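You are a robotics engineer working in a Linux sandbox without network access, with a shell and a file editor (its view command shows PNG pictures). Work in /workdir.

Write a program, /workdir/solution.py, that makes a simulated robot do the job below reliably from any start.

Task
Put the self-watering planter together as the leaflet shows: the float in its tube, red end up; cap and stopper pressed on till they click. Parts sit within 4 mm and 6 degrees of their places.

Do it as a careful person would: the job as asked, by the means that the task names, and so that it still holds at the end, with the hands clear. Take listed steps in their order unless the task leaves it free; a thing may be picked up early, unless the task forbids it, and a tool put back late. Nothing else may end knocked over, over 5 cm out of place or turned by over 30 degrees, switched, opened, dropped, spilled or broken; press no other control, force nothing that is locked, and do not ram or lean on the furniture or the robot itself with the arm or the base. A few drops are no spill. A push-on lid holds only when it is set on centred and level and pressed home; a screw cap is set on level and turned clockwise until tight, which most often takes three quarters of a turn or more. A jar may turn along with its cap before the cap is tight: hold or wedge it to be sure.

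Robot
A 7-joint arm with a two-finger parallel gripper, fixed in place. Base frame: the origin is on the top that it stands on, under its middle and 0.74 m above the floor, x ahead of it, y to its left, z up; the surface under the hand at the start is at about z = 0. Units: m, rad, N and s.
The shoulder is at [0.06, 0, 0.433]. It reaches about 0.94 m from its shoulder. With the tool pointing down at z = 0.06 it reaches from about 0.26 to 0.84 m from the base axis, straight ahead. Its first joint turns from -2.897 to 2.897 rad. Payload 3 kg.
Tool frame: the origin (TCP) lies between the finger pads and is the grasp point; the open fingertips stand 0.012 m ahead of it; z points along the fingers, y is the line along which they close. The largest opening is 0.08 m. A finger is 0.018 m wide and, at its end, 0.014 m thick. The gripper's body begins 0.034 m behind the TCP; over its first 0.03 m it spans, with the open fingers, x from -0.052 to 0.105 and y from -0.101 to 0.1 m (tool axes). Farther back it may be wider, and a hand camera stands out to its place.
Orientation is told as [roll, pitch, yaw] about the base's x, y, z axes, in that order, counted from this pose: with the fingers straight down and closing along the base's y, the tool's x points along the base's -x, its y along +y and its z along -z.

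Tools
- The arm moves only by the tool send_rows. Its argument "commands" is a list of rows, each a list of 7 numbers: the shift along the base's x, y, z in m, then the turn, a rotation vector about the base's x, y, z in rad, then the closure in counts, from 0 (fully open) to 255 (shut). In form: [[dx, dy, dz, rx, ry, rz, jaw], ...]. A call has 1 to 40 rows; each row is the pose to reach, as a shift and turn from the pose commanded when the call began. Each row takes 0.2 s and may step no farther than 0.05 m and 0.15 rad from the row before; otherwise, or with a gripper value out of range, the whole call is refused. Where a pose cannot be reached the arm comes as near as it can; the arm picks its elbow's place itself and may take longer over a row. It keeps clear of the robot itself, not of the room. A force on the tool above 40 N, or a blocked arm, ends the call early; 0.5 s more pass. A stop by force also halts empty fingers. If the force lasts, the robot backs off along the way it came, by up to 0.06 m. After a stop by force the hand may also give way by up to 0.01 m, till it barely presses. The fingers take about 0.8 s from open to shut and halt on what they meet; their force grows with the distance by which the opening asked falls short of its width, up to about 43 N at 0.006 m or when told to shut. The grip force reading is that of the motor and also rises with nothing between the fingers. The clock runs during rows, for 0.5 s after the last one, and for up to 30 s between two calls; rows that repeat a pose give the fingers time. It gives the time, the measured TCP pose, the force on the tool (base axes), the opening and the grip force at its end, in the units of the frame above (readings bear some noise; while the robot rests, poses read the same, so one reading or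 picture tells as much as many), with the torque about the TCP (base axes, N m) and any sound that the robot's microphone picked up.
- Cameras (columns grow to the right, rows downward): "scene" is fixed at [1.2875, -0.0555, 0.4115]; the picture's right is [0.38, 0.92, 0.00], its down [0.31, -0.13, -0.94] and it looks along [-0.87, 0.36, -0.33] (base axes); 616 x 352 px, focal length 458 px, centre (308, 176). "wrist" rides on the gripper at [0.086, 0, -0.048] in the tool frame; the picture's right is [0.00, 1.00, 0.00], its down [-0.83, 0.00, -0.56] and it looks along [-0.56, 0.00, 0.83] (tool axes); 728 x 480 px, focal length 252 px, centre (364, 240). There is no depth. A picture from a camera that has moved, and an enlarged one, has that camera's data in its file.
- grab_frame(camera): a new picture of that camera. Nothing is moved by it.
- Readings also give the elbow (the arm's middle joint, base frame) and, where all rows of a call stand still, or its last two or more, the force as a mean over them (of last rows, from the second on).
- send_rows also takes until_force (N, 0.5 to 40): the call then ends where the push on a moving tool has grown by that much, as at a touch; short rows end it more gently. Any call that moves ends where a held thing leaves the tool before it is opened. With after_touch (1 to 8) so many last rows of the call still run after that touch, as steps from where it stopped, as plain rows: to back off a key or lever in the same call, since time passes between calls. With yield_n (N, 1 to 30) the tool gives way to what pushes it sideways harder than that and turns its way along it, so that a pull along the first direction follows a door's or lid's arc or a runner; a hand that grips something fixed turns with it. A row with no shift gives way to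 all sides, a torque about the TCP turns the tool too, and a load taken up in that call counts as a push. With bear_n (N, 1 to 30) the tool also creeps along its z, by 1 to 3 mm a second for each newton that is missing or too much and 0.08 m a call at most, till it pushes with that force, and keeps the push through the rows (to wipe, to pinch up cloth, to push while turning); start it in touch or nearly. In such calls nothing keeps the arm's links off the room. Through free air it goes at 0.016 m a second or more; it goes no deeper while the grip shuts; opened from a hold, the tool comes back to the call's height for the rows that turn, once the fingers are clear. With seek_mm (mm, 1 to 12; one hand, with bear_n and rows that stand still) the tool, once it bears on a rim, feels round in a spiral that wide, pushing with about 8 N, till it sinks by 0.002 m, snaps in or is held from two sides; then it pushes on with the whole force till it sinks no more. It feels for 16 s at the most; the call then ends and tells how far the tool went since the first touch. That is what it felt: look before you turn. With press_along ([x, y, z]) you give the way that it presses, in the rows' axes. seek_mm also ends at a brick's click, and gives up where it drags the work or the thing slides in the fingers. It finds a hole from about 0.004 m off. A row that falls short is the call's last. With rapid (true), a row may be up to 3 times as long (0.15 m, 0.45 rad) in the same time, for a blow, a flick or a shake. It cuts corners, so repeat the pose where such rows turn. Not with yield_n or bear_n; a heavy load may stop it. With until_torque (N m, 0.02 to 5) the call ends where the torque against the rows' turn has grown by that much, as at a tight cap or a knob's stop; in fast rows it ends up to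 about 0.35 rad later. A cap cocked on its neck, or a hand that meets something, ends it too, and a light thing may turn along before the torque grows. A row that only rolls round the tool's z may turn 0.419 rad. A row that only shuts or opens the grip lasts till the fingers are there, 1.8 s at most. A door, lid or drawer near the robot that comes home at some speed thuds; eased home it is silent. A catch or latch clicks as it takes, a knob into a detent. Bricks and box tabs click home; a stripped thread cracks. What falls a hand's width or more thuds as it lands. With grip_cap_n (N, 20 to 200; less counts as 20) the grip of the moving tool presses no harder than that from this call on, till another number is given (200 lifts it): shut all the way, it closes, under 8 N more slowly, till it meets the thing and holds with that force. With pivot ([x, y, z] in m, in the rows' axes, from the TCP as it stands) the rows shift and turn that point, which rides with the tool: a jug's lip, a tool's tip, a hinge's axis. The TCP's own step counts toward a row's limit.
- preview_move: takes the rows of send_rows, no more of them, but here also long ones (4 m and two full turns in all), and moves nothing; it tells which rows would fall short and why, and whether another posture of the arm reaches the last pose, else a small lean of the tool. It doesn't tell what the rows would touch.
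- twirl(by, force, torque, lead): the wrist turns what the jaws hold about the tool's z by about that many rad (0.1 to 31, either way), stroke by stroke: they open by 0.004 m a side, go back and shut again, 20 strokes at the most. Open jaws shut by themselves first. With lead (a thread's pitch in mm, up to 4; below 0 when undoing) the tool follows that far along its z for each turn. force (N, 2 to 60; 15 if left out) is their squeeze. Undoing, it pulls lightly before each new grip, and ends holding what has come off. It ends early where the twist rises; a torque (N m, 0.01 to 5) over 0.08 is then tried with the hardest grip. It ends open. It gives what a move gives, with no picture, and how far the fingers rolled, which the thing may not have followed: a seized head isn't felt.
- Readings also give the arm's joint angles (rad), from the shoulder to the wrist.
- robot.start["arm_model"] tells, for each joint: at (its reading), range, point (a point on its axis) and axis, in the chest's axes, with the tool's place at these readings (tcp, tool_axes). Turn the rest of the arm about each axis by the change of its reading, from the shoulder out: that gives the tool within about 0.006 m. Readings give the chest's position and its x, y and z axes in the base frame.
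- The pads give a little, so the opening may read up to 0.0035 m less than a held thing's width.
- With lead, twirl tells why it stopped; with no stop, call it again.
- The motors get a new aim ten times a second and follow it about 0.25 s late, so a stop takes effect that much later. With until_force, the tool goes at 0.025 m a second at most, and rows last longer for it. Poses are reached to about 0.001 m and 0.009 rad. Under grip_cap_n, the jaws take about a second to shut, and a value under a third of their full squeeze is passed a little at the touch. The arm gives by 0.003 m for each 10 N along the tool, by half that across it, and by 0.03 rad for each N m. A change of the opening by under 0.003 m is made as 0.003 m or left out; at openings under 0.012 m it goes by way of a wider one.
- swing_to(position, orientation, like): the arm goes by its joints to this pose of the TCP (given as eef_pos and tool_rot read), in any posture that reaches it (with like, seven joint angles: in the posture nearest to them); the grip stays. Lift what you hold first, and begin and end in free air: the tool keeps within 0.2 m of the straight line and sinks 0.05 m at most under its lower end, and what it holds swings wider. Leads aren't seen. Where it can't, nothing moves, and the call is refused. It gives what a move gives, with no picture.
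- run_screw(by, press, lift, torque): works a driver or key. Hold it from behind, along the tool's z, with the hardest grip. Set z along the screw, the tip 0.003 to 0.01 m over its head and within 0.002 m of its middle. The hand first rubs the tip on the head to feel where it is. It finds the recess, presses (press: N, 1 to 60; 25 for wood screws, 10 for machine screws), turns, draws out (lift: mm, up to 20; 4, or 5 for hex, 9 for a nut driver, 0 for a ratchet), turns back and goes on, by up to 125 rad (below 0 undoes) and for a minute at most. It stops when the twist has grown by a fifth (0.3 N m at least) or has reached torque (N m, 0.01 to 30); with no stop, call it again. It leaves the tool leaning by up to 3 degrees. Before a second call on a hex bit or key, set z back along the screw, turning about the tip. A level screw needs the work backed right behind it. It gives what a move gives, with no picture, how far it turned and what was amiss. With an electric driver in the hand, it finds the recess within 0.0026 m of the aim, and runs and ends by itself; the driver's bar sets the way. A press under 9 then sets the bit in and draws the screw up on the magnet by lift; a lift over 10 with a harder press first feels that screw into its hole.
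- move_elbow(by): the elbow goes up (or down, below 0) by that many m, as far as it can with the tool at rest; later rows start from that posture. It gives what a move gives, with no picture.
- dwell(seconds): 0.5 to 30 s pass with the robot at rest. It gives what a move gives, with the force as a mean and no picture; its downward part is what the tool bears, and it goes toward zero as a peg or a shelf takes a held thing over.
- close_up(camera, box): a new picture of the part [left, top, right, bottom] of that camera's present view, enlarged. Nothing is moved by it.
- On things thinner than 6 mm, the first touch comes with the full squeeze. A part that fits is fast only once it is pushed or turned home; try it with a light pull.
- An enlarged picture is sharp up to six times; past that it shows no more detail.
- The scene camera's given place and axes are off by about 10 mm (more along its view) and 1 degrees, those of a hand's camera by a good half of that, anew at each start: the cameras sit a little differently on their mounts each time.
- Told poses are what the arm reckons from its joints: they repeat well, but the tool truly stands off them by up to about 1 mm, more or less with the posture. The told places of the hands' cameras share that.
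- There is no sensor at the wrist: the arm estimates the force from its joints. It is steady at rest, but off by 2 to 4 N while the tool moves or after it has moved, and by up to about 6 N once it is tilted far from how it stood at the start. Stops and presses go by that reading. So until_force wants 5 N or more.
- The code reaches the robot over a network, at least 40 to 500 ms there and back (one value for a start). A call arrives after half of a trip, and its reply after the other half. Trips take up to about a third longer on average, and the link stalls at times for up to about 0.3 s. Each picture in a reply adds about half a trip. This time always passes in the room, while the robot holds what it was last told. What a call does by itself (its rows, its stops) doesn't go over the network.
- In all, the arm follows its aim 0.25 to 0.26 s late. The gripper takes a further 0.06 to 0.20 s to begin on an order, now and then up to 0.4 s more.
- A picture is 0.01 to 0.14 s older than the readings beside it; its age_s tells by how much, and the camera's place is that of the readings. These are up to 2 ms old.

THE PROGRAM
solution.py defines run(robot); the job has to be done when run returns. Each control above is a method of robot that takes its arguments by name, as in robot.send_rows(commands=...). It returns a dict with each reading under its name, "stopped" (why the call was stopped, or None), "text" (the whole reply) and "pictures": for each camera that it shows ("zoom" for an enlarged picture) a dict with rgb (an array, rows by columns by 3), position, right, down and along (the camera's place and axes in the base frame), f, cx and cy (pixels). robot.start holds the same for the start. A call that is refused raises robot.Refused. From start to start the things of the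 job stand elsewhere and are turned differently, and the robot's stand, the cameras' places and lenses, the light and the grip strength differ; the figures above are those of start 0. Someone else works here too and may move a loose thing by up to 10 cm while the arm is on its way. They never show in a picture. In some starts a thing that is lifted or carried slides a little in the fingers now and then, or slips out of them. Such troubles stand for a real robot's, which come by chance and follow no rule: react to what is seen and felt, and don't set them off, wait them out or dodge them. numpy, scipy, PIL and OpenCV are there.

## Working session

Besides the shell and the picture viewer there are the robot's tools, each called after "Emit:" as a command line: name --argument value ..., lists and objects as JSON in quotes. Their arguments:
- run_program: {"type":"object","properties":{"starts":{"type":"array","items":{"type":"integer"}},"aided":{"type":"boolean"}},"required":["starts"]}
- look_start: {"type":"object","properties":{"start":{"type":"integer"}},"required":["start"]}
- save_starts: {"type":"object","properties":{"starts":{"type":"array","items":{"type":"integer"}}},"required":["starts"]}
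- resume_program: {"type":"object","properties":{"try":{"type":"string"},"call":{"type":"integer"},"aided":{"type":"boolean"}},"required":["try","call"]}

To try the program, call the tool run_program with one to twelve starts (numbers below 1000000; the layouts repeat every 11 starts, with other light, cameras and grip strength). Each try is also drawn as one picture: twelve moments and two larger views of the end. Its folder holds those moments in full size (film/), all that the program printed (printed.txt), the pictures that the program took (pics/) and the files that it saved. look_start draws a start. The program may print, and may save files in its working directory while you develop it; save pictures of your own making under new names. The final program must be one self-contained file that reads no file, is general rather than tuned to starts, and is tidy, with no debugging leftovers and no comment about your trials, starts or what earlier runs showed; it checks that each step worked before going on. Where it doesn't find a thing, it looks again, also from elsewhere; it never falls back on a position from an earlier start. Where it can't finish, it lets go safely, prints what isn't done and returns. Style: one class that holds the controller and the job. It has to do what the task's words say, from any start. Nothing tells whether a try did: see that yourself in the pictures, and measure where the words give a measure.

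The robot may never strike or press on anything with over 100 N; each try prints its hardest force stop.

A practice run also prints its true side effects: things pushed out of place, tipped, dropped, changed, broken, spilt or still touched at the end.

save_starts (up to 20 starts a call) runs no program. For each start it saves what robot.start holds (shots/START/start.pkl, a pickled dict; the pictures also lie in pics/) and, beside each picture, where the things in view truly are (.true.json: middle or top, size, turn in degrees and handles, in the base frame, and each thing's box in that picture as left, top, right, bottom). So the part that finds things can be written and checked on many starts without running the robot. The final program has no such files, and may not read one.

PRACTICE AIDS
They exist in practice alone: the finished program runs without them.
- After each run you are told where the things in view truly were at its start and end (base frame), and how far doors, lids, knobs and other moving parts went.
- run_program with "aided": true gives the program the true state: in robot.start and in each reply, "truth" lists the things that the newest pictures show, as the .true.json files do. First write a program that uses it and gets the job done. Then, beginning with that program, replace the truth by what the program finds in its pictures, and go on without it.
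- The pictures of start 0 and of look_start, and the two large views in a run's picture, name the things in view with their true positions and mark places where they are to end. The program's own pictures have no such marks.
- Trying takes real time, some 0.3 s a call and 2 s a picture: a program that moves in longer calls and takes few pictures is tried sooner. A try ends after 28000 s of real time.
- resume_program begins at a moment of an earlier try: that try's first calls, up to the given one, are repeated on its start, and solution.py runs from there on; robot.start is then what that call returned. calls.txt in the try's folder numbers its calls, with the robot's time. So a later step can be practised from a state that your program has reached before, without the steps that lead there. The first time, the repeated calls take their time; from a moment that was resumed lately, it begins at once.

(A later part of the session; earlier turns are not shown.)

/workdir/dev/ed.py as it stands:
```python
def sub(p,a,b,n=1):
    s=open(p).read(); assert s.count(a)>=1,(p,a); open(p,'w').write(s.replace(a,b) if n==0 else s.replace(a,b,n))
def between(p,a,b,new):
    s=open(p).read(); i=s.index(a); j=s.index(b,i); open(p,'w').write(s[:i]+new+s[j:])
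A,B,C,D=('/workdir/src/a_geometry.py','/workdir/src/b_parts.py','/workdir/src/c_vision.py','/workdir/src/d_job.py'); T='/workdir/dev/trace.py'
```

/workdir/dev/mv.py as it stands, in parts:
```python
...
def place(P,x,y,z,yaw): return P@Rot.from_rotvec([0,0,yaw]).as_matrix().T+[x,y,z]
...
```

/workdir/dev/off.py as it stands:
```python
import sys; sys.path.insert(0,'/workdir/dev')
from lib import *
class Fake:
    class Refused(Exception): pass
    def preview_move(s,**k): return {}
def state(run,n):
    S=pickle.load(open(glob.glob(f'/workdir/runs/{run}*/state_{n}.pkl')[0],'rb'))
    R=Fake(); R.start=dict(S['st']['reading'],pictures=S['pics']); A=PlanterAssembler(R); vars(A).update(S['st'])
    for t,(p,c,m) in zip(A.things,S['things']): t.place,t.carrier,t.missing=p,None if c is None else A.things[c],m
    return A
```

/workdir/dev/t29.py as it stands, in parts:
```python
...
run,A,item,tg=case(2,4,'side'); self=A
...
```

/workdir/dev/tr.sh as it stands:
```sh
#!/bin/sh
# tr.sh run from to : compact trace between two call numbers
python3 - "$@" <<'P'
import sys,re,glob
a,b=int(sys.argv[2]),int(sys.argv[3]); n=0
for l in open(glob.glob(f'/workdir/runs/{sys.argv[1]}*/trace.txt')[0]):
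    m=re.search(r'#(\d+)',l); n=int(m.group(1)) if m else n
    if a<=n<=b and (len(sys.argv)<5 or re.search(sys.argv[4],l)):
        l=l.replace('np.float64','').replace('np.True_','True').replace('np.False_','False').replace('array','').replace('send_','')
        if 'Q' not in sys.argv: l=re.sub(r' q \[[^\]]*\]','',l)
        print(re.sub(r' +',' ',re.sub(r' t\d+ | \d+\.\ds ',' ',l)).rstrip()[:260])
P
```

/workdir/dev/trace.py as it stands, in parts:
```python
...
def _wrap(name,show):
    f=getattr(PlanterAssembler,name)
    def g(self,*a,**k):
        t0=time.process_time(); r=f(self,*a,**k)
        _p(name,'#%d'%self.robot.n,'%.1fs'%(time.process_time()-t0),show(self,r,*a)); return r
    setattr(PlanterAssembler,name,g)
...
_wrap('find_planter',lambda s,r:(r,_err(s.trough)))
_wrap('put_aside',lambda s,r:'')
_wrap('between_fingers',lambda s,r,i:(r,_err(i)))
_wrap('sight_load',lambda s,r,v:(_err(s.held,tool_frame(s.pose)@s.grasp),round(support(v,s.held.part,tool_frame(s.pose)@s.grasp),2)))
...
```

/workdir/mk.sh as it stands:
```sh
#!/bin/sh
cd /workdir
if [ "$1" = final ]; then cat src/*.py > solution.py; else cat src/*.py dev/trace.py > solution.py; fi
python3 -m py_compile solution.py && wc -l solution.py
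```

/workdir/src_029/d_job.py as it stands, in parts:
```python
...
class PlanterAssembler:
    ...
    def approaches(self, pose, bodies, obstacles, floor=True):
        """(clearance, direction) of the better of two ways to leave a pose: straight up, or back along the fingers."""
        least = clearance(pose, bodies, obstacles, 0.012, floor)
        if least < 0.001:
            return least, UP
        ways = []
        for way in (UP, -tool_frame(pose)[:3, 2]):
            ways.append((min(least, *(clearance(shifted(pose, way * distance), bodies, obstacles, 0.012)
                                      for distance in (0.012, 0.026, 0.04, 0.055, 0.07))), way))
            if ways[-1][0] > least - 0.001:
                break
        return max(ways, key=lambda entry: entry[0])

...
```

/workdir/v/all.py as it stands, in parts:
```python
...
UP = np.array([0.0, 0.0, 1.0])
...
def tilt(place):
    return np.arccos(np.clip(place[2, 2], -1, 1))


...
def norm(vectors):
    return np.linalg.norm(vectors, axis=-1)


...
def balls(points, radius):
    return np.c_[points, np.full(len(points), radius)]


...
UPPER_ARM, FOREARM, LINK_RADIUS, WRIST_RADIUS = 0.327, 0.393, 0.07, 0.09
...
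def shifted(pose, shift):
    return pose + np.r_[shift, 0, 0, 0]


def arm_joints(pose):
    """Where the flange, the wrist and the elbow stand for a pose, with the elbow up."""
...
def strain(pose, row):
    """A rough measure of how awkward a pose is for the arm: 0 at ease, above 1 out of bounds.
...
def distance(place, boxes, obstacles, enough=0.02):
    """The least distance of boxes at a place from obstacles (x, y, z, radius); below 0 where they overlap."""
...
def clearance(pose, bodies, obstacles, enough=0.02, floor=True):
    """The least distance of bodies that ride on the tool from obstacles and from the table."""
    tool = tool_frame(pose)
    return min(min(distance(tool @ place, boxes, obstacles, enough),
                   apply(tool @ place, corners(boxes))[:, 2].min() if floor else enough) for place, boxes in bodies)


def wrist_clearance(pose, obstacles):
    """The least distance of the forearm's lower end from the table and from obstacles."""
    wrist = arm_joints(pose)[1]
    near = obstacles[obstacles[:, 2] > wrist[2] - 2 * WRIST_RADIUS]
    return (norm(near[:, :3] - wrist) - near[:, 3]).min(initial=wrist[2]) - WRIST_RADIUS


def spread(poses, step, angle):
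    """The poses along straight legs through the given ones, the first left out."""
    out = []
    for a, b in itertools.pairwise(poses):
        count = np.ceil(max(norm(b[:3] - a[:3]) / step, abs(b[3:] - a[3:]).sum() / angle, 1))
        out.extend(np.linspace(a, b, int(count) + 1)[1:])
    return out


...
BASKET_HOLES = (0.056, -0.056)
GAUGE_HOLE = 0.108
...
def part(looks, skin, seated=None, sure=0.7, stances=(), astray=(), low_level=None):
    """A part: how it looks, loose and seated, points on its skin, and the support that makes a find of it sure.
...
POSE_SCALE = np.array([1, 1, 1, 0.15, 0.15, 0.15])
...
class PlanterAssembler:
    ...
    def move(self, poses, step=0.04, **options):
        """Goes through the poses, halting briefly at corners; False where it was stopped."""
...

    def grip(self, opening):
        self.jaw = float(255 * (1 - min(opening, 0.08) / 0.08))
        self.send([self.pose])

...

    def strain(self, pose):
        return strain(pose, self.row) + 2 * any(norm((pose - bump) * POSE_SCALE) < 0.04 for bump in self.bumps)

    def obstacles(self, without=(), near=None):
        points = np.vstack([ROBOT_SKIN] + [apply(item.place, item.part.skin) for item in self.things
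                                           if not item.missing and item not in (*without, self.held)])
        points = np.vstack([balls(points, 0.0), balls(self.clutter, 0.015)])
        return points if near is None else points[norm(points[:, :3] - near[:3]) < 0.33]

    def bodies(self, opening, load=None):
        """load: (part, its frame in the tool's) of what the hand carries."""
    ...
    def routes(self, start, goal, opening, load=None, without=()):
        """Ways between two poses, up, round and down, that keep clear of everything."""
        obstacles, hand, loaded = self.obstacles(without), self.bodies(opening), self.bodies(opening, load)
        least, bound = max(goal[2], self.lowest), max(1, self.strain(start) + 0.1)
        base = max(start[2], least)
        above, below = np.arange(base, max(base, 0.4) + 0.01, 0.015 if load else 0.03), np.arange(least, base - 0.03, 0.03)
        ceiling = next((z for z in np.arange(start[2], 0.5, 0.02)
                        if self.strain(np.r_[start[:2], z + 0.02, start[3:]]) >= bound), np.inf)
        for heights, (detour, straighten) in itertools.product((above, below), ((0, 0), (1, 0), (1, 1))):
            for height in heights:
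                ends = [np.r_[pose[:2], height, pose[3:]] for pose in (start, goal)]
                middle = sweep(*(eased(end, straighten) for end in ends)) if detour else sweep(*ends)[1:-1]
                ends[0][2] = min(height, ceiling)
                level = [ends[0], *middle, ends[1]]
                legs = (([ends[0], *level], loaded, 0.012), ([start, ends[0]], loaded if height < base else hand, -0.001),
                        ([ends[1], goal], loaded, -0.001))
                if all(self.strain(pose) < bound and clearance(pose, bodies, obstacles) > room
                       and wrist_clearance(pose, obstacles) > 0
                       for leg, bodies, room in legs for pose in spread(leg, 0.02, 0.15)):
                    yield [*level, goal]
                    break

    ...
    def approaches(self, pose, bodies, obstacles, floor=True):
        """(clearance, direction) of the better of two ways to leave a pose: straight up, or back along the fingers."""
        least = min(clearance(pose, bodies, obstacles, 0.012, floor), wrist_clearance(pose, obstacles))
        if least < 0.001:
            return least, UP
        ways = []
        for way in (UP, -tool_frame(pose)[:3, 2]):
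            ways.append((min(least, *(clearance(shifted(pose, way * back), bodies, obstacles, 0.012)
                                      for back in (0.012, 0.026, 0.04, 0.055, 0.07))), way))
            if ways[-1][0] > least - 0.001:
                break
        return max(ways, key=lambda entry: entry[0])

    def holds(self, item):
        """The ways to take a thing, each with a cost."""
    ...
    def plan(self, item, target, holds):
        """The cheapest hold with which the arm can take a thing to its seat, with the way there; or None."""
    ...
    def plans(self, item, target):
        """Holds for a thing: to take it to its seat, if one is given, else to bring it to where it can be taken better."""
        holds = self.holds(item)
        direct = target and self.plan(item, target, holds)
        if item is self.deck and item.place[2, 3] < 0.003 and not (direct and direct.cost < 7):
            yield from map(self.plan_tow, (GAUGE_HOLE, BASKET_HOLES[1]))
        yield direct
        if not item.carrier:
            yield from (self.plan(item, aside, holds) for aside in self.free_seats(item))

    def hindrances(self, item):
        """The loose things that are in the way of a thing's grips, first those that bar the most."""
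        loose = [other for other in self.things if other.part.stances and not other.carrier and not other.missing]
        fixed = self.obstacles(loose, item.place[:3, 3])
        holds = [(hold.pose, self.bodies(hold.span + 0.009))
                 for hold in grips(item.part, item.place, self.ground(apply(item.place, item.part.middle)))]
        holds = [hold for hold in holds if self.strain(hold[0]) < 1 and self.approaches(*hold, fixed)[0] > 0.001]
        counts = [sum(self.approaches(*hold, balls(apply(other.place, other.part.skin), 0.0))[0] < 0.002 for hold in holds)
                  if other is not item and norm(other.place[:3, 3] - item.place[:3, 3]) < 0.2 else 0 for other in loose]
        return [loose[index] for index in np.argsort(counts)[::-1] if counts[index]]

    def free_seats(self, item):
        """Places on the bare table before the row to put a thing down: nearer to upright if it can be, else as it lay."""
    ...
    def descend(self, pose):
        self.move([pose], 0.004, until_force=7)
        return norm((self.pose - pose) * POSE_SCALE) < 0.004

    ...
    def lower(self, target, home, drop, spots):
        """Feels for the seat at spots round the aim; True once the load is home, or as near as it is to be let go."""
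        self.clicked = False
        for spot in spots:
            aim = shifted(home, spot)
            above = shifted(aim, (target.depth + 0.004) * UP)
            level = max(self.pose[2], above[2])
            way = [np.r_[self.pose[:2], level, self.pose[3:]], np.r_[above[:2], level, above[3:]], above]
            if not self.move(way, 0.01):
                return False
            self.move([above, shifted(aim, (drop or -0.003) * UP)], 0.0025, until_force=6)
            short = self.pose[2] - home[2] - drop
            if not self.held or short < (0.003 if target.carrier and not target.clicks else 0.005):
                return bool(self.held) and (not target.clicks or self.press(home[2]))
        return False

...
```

View /workdir/v/b.png

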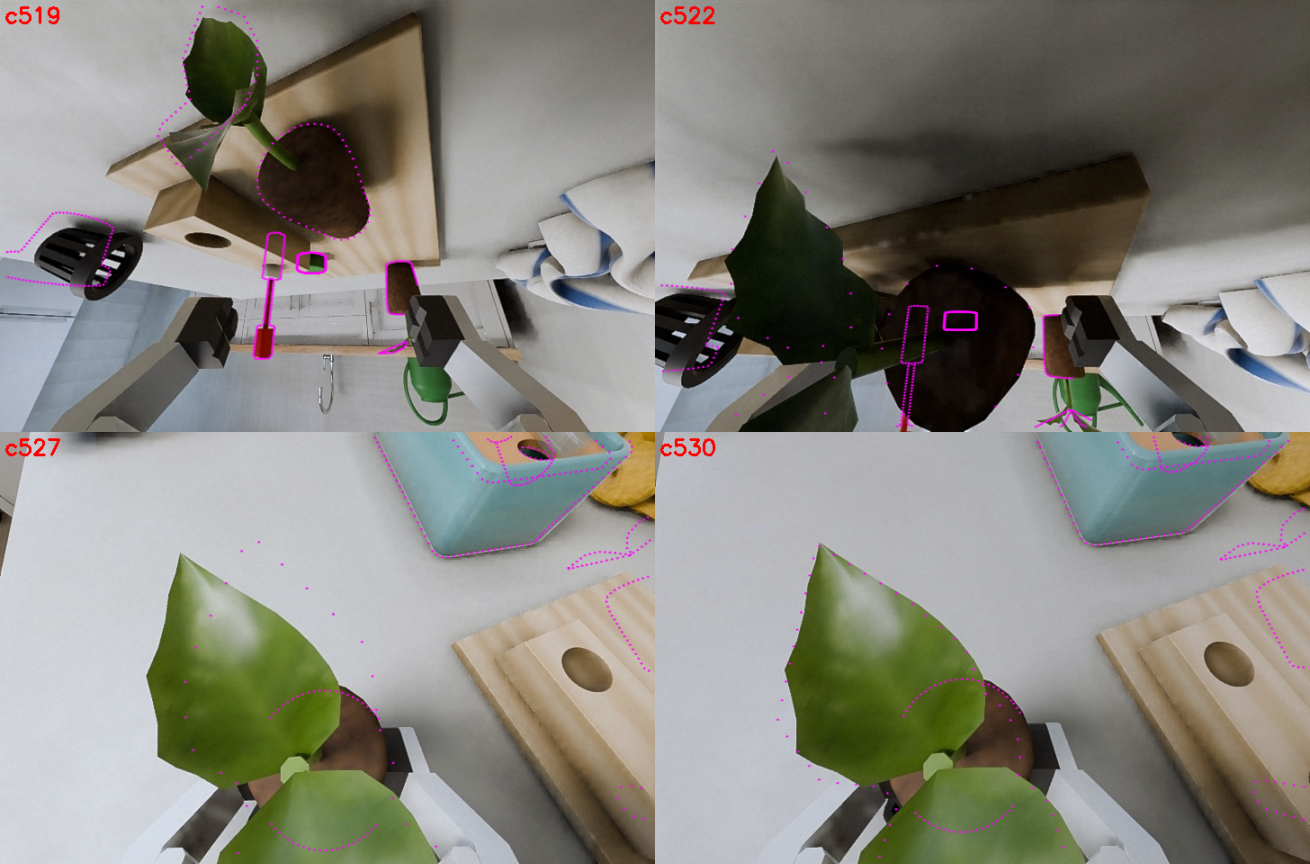

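View /workdir/v/c.png

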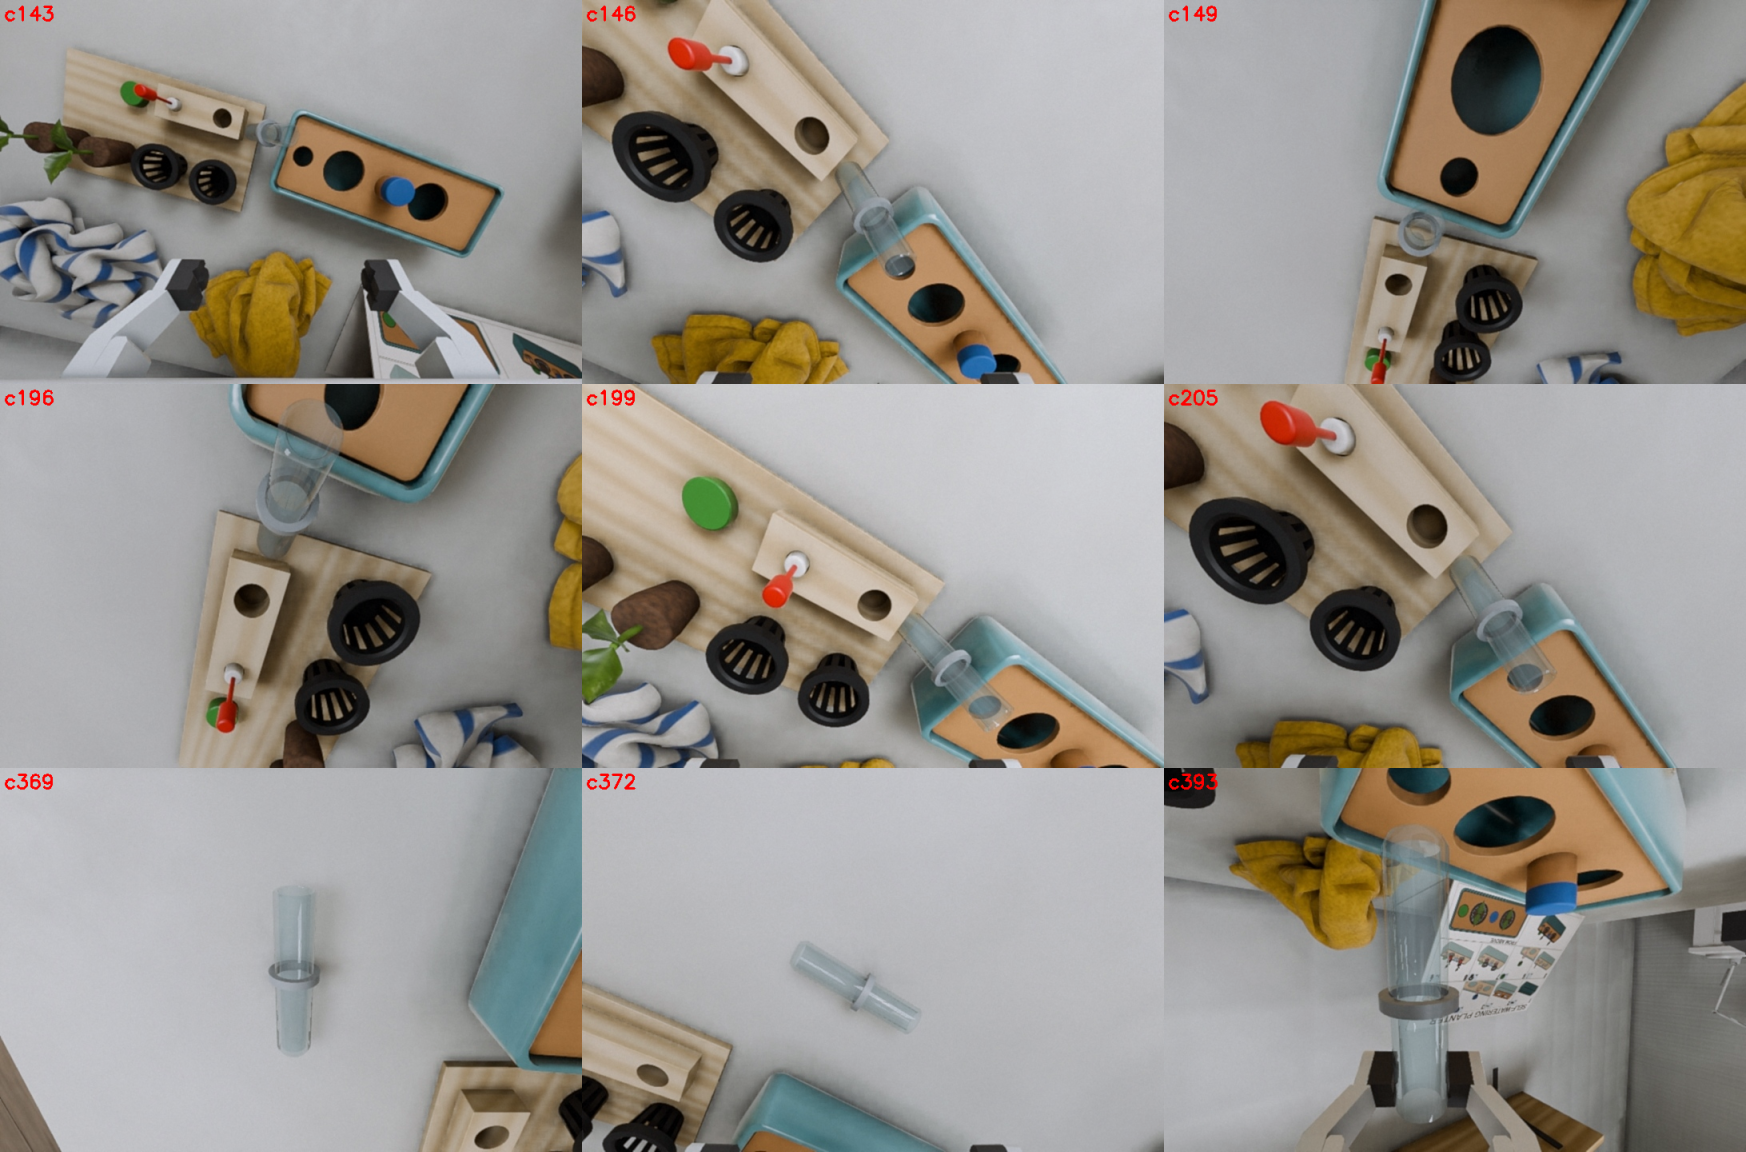

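View /workdir/v/a.png

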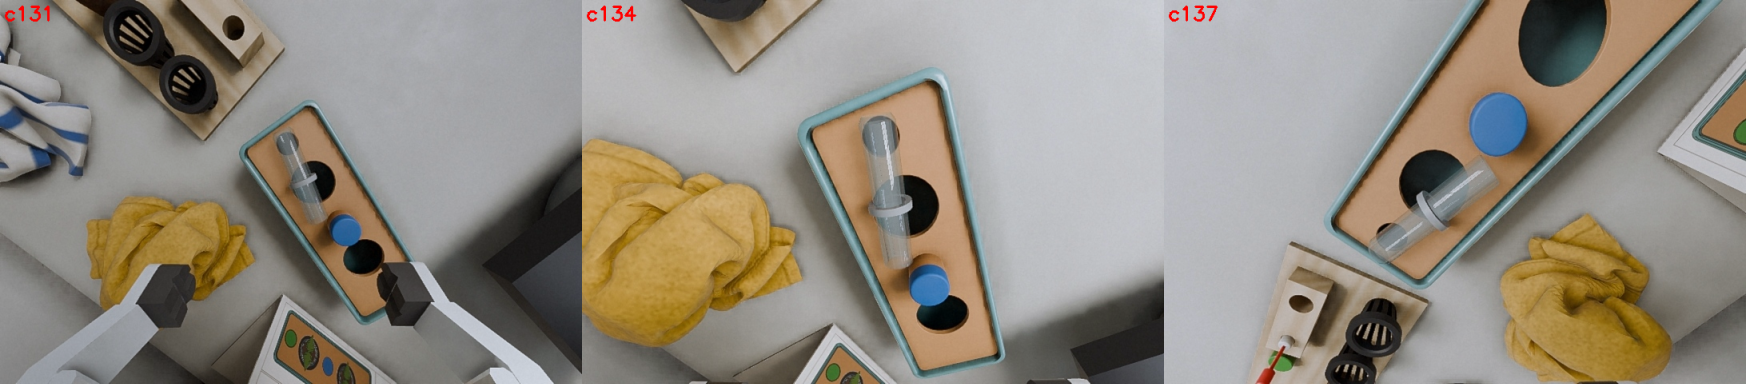

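```bash
cd /workdir; python3 - <<'E'
exec(open('dev/ed.py').read())
between(A,"def wrist_clearance(","def spread(","")
sub(D,"""                       and wrist_clearance(pose, obstacles) > 0
""","")
sub(D,"least = min(clearance(pose, bodies, obstacles, 0.012, floor), wrist_clearance(pose, obstacles))","least = clearance(pose, bodies, obstacles, 0.012, floor)")
between(D,"    def strain(self, pose):","    def obstacles(",'''    def strain(self, pose):
        """As strain, but out of bounds too where the wrist would touch something, or where the arm has met something."""
        wrist = balls([arm_joints(pose)[1]], WRIST_RADIUS)
        barred = norm(self.clutter - wrist[:, :3]).min(initial=wrist[0, 2]) < WRIST_RADIUS
        if wrist[0, 2] < 0.14 + WRIST_RADIUS:
            barred |= any(distance(item.place, item.part.bounds, wrist, 0.06) < 0 for item in self.things
                          if not item.missing and item is not self.held)
        return strain(pose, self.row) + 2 * (barred or any(norm((pose - bump) * POSE_SCALE) < 0.04 for bump in self.bumps))

''')
sub(D,"    def grip(self, opening):",'''    def creep(self, pose, step, force):
        """Goes toward a pose till it touches something; a stop counts only once a second start gets no farther."""
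        load = self.held
        for attempt in range(4):
            before = self.pose
            if self.move([before, pose], step, until_force=force) or self.held is not load:
                return
            if attempt and norm((self.pose - before)[:3]) < 0.002 or norm((self.pose - pose)[:3]) < 0.005:
                return

    def grip(self, opening):''')
sub(D,"self.move([pose], 0.004, until_force=7)","self.creep(pose, 0.004, 7)")
sub(D,"self.move([above, shifted(aim, (drop or -0.003) * UP)], 0.0025, until_force=6)","self.creep(shifted(aim, (drop or -0.003) * UP), 0.0025, 6)")
sub(D,"if not self.move(way, 0.01):","if not self.move(way, 0.01, until_force=15):")
between(D,"        holds = self.holds(item)\n        direct","    def hindrances(",'''        holds, asides = self.holds(item), [] if item.carrier else self.free_seats(item)
        if tilt(item.place) > 0.5:
            yield from (self.plan(item, aside, holds) for aside in asides if tilt(aside.rest) < 0.1)
        direct = target and self.plan(item, target, holds)
        if item is self.deck and item.place[2, 3] < 0.003 and not (direct and direct.cost < 7):
            yield from map(self.plan_tow, (GAUGE_HOLE, BASKET_HOLES[1]))
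        yield direct
        yield from (self.plan(item, aside, holds) for aside in asides if tilt(item.place) < 0.5 or tilt(aside.rest) > 0.1)

''')
sub(T,"_wrap('put_aside',lambda s,r:'')\n","")
E
./mk.sh; grep -n "gauge tube" -r runs/030_start10/printed.txt | head -2; cat dev/t24.py | head -30; dev/tr.sh 030_start10 372 412 | grep -v "^ off" | cut -c1-200 | head -30
```

```text
1914 solution.py
from off import *
G=TUBE.astray[0]
for run,n,sets,c in (('029_start6',92,(('c110','c113','c116'),('c129','c132','c135')),[0.373,0.287,0]),('027_start8',145,(('c168','c186','c231'),('c192','c198','c201'),('c222','c186','c210')),[0.28,0.385,0])):
  A=state(run,n)
  for tags in sets:
    V=load(run,tags=tags); vs=[V[t] for t in tags]
    H=[e for rests in (standing(TUBE),*fallen(TUBE)) for e in A.candidates(vs[0],A.tube,G,rests,np.array(c),0.05) if e[0]>0.25]
    H.sort(key=lambda e:-e[0]); 
    for q,p in H[:5]:
        f=align(vs,G,p,(0.005,0.005,0,0,0,0.1),0.006); g=align(vs,G,f,(0.004,0.004,0.004,.1,.1,.1),0.003)
        print('  ',*[(apply(x,TUBE.middle),x[:3,2].round(2),round(np.mean([support(v,G,x) for v in vs]),2),round(np.mean([contrast(v,G,x)[0] for v in vs]),2)) for x in (f,g)])
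    q,p=locate(vs,G,[h[1] for h in H]); print(round(q,2),apply(p,TUBE.middle),p[:3,2])
find #372 (True, 'tube@[0.531 0.089 0.015] err[-1.4 -0.9 0.2] tilt85.9/86')
 #373 preview 10 rows: row 5 (row 5: joint 5 at its end (1 is at the shoulder); short by 0.008 m and 0.0 rad; another posture of the arm reaches the last
 #374 preview 14 rows: row 7 (row 7: joint 5 at its end (1 is at the shoulder); short by 0.008 m and 0.0 rad; another posture of the arm reaches the last
 #375 preview 14 rows: row 5, 6, 7, 8, 9, 10 (row 5: joint 6 at its end (1 is at the shoulder); short by 0.0 m and 0.262 rad; another posture of the arm
 #376 preview 10 rows: row 3, 4, 5, 6, 7, 8 (row 3: joint 2, 7 at its end (1 is at the shoulder); short by 0.008 m and 0.262 rad; another posture of the
 #377 preview 14 rows: row 4, 5, 6, 7, 8, 9, 10, 11 (row 4: joint 2, 7 at its end (1 is at the shoulder); short by 0.008 m and 0.262 rad; another posture
 #378 preview 14 rows: row 5, 6, 7, 8, 9, 10 (row 5: joint 6 at its end (1 is at the shoulder); short by 0.0 m and 0.401 rad; another posture of the arm
plan #379 ('tube', (([ 0.491, 0.09 , 0.018, 3.127, 0.3 , -0. ]), (0.04), ([0., 0., 1.]), (3.46)))
 #380 [0.53 0.09 0.171] [2.09 0. 0. ] gap 0.0406 F [0.1, 3.4, -0.7]
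 #381 [0.491 0.09 0.073] [3.13 0.3 0. ] gap 0.0406 F [1.1, 1.3, 0.1]
refresh #382 ['tube']
 #383 [0.49 0.088 0.073] [3.14 0.3 0. ] gap 0.0406 F [0.9, 1.6, 0.4]
 #384 [0.49 0.089 0.018] [3.14 0.3 0. ] gap 0.0406 F [-0.2, 1.8, -0.3] 7
between_fingers #385 (True, 'tube@[0.53 0.089 0.015] err[-2.2 -1. 0.2] tilt85.9/86')
 #386 [0.49 0.089 0.018] [3.14 0.3 0. ] gap 0.022 F [-0.1, 1.8, -0.3]
 #387 [0.489 0.089 0.053] [3.14 0.3 0. ] gap 0.022 F [-0.3, 1.8, -1.6]
pick #387 (True, 'tube', '')
 #389 [0.535 0.253 0.18 ] [ 2.14 -1.21 0.01] gap 0.022 F [0.0, 2.6, 0.9]
sight_load #390 ('tube@[0.529 0.258 0.137] err[-5.6 4.5 -1.1] tilt10.1/1', (0.3))
sight_planter #390 (True, 'deck@[0.423 0.264 0.07 ] err[-4.3 2.5 0.1] dyaw-0.6 tilt0.0/0')
 #392 [0.531 0.254 0.183] [ 2.13 -1.03 -0. ] gap 0.022 F [0.4, 0.7, 0.2]
sight_load #393 ('tube@[0.532 0.252 0.14 ] err[-4.3 3.2 -2.6] tilt1.0/10', (0.27))
sight_planter #393 (True, 'deck@[0.423 0.264 0.07 ] err[-3.7 1.7 0.1] dyaw-0.4 tilt0.0/0')
 #394 [0.531 0.255 0.163] [ 2.13 -1.04 0.01] gap 0.022 F [-1.8, 3.8, 1.1]
 #395 [0.531 0.256 0.157] [ 2.13 -1.04 -0.01] gap 0.022 F [-0.3, 2.7, 1.3] 6 row 6: touch
 #396 [0.532 0.255 0.162] [ 2.13 -1.04 0.01] gap 0.022 F [0.3, 2.7, -1.0]
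 #397 [0.533 0.256 0.157] [ 2.14 -1.05 -0.01] gap 0.022 F [-0.1, 2.2, 0.7] 6 row 6: touch
 #398 [0.532 0.256 0.161] [ 2.13 -1.04 0. ] gap 0.022 F [1.0, 2.3, -1.2]
 #399 [0.532 0.257 0.157] [ 2.12 -1.04 0. ] gap 0.022 F [-0.8, 1.8, 1.2] 6 row 7: touch
 #400 [0.53 0.256 0.162] [ 2.13 -1.05 0. ] gap 0.022 F [0.4, 2.1, -1.1]
```

```bash
cd /workdir; grep -h "^sight_load" runs/0{18,20,27,28,29,30}*/trace.txt | sed -E "s/.*\('([a-z]+)@.*err\[(.*)\].*tilt([0-9.]+\/[0-9]+).*\(([0-9.]+)\)\).*/\1 \4 \2 \3/; s/np.float64//" | awk '{a[$1]=a[$1]" "$2} END{for(k in a) print k, a[k]}' | while read k rest; do echo "$k: $(echo $rest | tr ' ' '\n' | sort -n | tr '\n' ' ' | cut -c1-700)"; done; grep -h "^sight_load" runs/0{18,20,27,28}*/trace.txt | grep -E "seedling|float|tube" | sed -E "s/@\[[^]]*\]//" | cut -c1-120 | head -60
```

```text
basket: 0.16 0.26 0.26 0.28 0.51 0.57 0.57 0.59 0.6 0.62 0.63 0.64 0.64 0.65 0.75 0.76 0.78 0.8 0.81 0.82 0.82 0.83 0.83 0.83 0.85 0.86 0.86 0.86 0.86 0.87 0.87 0.88 0.88 0.89 0.89 0.9 0.9 0.9 0.91 0.91 0.91 0.91 0.92 0.93 0.93 0.94 0.96 0.99 0.99 1.0 1.0 1.0 1.0 1.0 1.0 1.0 
cap: 0.99 0.99 0.99 1.0 1.0 1.0 1.0 1.0 1.0 1.0 1.0 1.0 1.0 
seedling: 0.06 0.06 0.08 0.1 0.21 0.32 0.34 0.35 0.35 0.35 0.36 0.38 0.38 0.38 0.38 0.39 0.47 0.47 0.5 0.5 0.55 0.57 0.59 0.73 0.74 0.74 0.76 0.77 0.78 0.8 0.81 0.81 0.82 0.82 0.88 
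stopper: 0.43 0.44 0.47 0.57 0.6 0.6 0.65 0.7 0.82 0.82 0.83 0.89 0.95 0.95 0.95 0.98 
tube: 0.0 0.0 0.0 0.0 0.0 0.0 0.0 0.0 0.0 0.13 0.15 0.21 0.27 0.27 0.29 0.3 0.3 0.31 0.35 0.38 0.47 0.47 0.48 0.49 0.56 0.59 0.59 0.64 0.78 0.78 0.8 0.8 0.8 0.8 0.8 0.82 0.82 0.82 0.82 0.82 0.82 0.82 0.82 0.85 0.85 
deck: 0.45 0.51 0.6 0.64 0.65 0.66 0.67 0.72 0.74 0.78 0.92 0.94 0.96 0.98 0.99 0.99 1.0 1.0 1.0 
float: 0.28 0.42 0.46 0.78 0.81 0.83 0.83 0.84 0.86 0.86 0.87 0.88 0.88 0.88 0.89 0.9 0.9 0.91 0.91 0.91 0.94 0.94 0.96 0.96 0.96 0.96 0.96 0.98 0.98 0.98 0.98 1.0 1.0 
sight_load #39 0.1s ('deck err[-1.2 -0.6 -0.6] dyaw-0.1 tilt0.3/0', np.float64(1.0))
sight_load #45 0.1s ('deck err[-0.9 -0.5  0.3] dyaw-0.2 tilt0.2/0', np.float64(0.99))
sight_load #62 0.0s ('stopper err[-0.8  0.9 -0.1] tilt0.8/1', np.float64(0.89))
sight_load #81 0.0s ('tube err[-2.   2.1 -2.3] tilt1.2/1', np.float64(0.35))
sight_load #98 0.0s ('float err[-1.1  0.9 -0.9] tilt0.3/1', np.float64(0.83))
sight_load #115 0.0s ('cap err[-0.6 -0.  -0.8] tilt0.3/0', np.float64(0.99))
sight_load #139 0.0s ('basket err[ 0.7  0.1 -0.7] tilt0.8/0', np.float64(1.0))
sight_load #155 0.0s ('basket err[ 0.   0.2 -1.3] tilt0.5/0', np.float64(0.96))
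sight_load #171 0.0s ('basket err[ 0.2 -0.2 -0.8] tilt0.7/0', np.float64(1.0))
sight_load #187 0.0s ('basket err[ 0.1 -0.3 -0.5] tilt0.4/0', np.float64(1.0))
sight_load #203 0.0s ('basket err[ 0.2  0.4 -0.4] tilt0.6/0', np.float64(1.0))
sight_load #219 0.0s ('basket err[ 0.1 -0.3 -0.8] tilt0.6/0', np.float64(1.0))
sight_load #235 0.0s ('basket err[ 0.3  0.3 -0.8] tilt0.6/0', np.float64(1.0))
sight_load #251 0.0s ('basket err[ 0.4  0.4 -1.2] tilt0.6/0', np.float64(0.99))
sight_load #267 0.0s ('basket err[ 0.4 -0.1 -1.2] tilt0.6/0', np.float64(1.0))
sight_load #283 0.0s ('basket err[ 0.6 -0.3 -0.1] tilt0.4/0', np.float64(0.99))
sight_load #39 0.1s ('deck err[1.1 1.  0.2] dyaw0.4 tilt0.4/0', np.float64(0.72))
sight_load #45 0.1s ('deck err[0.1 1.2 0.3] dyaw0.4 tilt0.4/0', np.float64(0.78))
sight_load #69 0.0s ('stopper err[ 0.6  0.7 -0.4] tilt1.4/0', np.float64(0.6))
sight_load #88 0.0s ('tube err[ 1.5  2.5 -1.2] tilt0.6/0', np.float64(0.3))
sight_load #105 0.0s ('float err[ 1.5  1.4 -1.2] tilt1.5/0', np.float64(0.96))
sight_load #122 0.0s ('cap err[ 0.9 -0.9 -0.1] tilt0.4/0', np.float64(1.0))
sight_load #140 0.0s ('basket err[ 1.3  0.6 -0.7] tilt0.4/0', np.float64(0.86))
sight_load #156 0.0s ('basket err[ 1.4  1.1 -1.1] tilt0.6/0', np.float64(0.94))
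sight_load #172 0.0s ('basket err[ 1.8  0.1 -0.9] tilt0.3/0', np.float64(0.9))
sight_load #188 0.0s ('basket err[ 0.8  1.1 -1.5] tilt0.4/0', np.float64(0.85))
sight_load #204 0.0s ('basket err[ 1.8  0.1 -1.3] tilt0.4/0', np.float64(0.91))
sight_load #220 0.0s ('basket err[ 1.6  0.4 -0.9] tilt0.4/0', np.float64(0.9))
sight_load #236 0.0s ('basket err[ 1.5  0.1 -0.8] tilt0.4/0', np.float64(0.9))
sight_load #252 0.0s ('basket err[ 1.8  0.6 -0.9] tilt0.4/0', np.float64(0.91))
sight_load #268 0.0s ('basket err[ 1.2  0.9 -1.4] tilt0.5/0', np.float64(0.88))
sight_load #284 0.0s ('basket err[ 2.   0.2 -1. ] tilt0.4/0', np.float64(0.93))
sight_load #39 0.1s ('deck err[ 0.4 -1.2  0. ] dyaw0.5 tilt0.4/0', np.float64(0.94))
sight_load #56 0.0s ('stopper err[ 0.3  0.5 -0.3] tilt1.0/0', np.float64(0.65))
sight_load #75 0.0s ('tube err[ 0.1  0.6 -0.9] tilt0.6/1', np.float64(0.31))
sight_load #92 0.0s ('float err[-0.4  0.5 -0.1] tilt1.4/1', np.float64(0.91))
sight_load #109 0.0s ('cap err[-0.2  0.1 -0. ] tilt0.3/0', np.float64(1.0))
sight_load #127 0.0s ('basket err[ 0.2 -0.2  0.2] tilt1.0/0', np.float64(0.57))
sight_load #144 0.0s ('basket err[ 0.4  0.4 -0. ] tilt0.5/0', np.float64(0.51))
sight_load #161 0.1s ('seedling err[-1.  -0.4 -0. ] dyaw-1.0 tilt2.3/0', np.float64(0.47))
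sight_load #179 0.1s ('seedling err[ 0.5 -0.6 -0.5] dyaw0.4 tilt0.2/0', np.float64(0.74))
sight_load #39 0.0s ('deck err[-1.3 -2.  -0.2] dyaw0.2 tilt0.4/0', np.float64(0.64))
sight_load #45 0.1s ('deck err[-0.5 -0.9  0. ] dyaw0.7 tilt1.4/3', np.float64(0.45))
sight_load #71 0.0s ('stopper err[ 3.4  5.2 -2.3] tilt4.5/0', np.float64(0.82))
sight_load #96 0.0s ('tube err[-0.3  1.5  0.4] tilt1.3/1', np.float64(0.15))
sight_load #113 0.0s ('float err[-0.5  1.  -1. ] tilt0.1/1', np.float64(0.98))
sight_load #130 0.0s ('cap err[-0.5  0.5 -0.5] tilt0.2/0', np.float64(1.0))
sight_load #148 0.0s ('basket err[ 0.3  1.1 -0.9] tilt0.6/0', np.float64(0.65))
sight_load #165 0.0s ('basket err[ 0.4  1.3 -0.8] tilt0.6/0', np.float64(0.64))
sight_load #182 0.1s ('seedling err[-0.6  0.7 -0.4] dyaw-0.2 tilt1.4/0', np.float64(0.47))
sight_load #200 0.1s ('seedling err[-0.3 -0.9 -1. ] dyaw0.9 tilt0.3/1', np.float64(0.82))
sight_load #39 0.0s ('deck err[-1.  -1.  -0.2] dyaw0.3 tilt0.9/0', np.float64(0.65))
sight_load #56 0.0s ('stopper err[-2.   0.4 -0.4] tilt0.6/1', np.float64(0.95))
sight_load #75 0.0s ('tube err[-2.2  0.1 -0.7] tilt0.5/0', np.float64(0.49))
sight_load #92 0.0s ('float err[-2.   1.1 -1.5] tilt1.0/1', np.float64(0.98))
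sight_load #109 0.0s ('cap err[-0.9 -0.1 -0.4] tilt0.1/0', np.float64(1.0))
sight_load #143 0.0s ('basket err[-1.8  0.2 -0.9] tilt0.5/0', np.float64(0.83))
sight_load #160 0.0s ('basket err[-1.1  0.1 -0.2] tilt0.4/1', np.float64(0.86))
sight_load #166 0.0s ('basket err[-1.  -0.  -0.9] tilt0.0/1', np.float64(0.86))
sight_load #183 0.1s ('seedling err[-1.3 -0.3  0.3] dyaw4.3 tilt0.4/0', np.float64(0.59))
```

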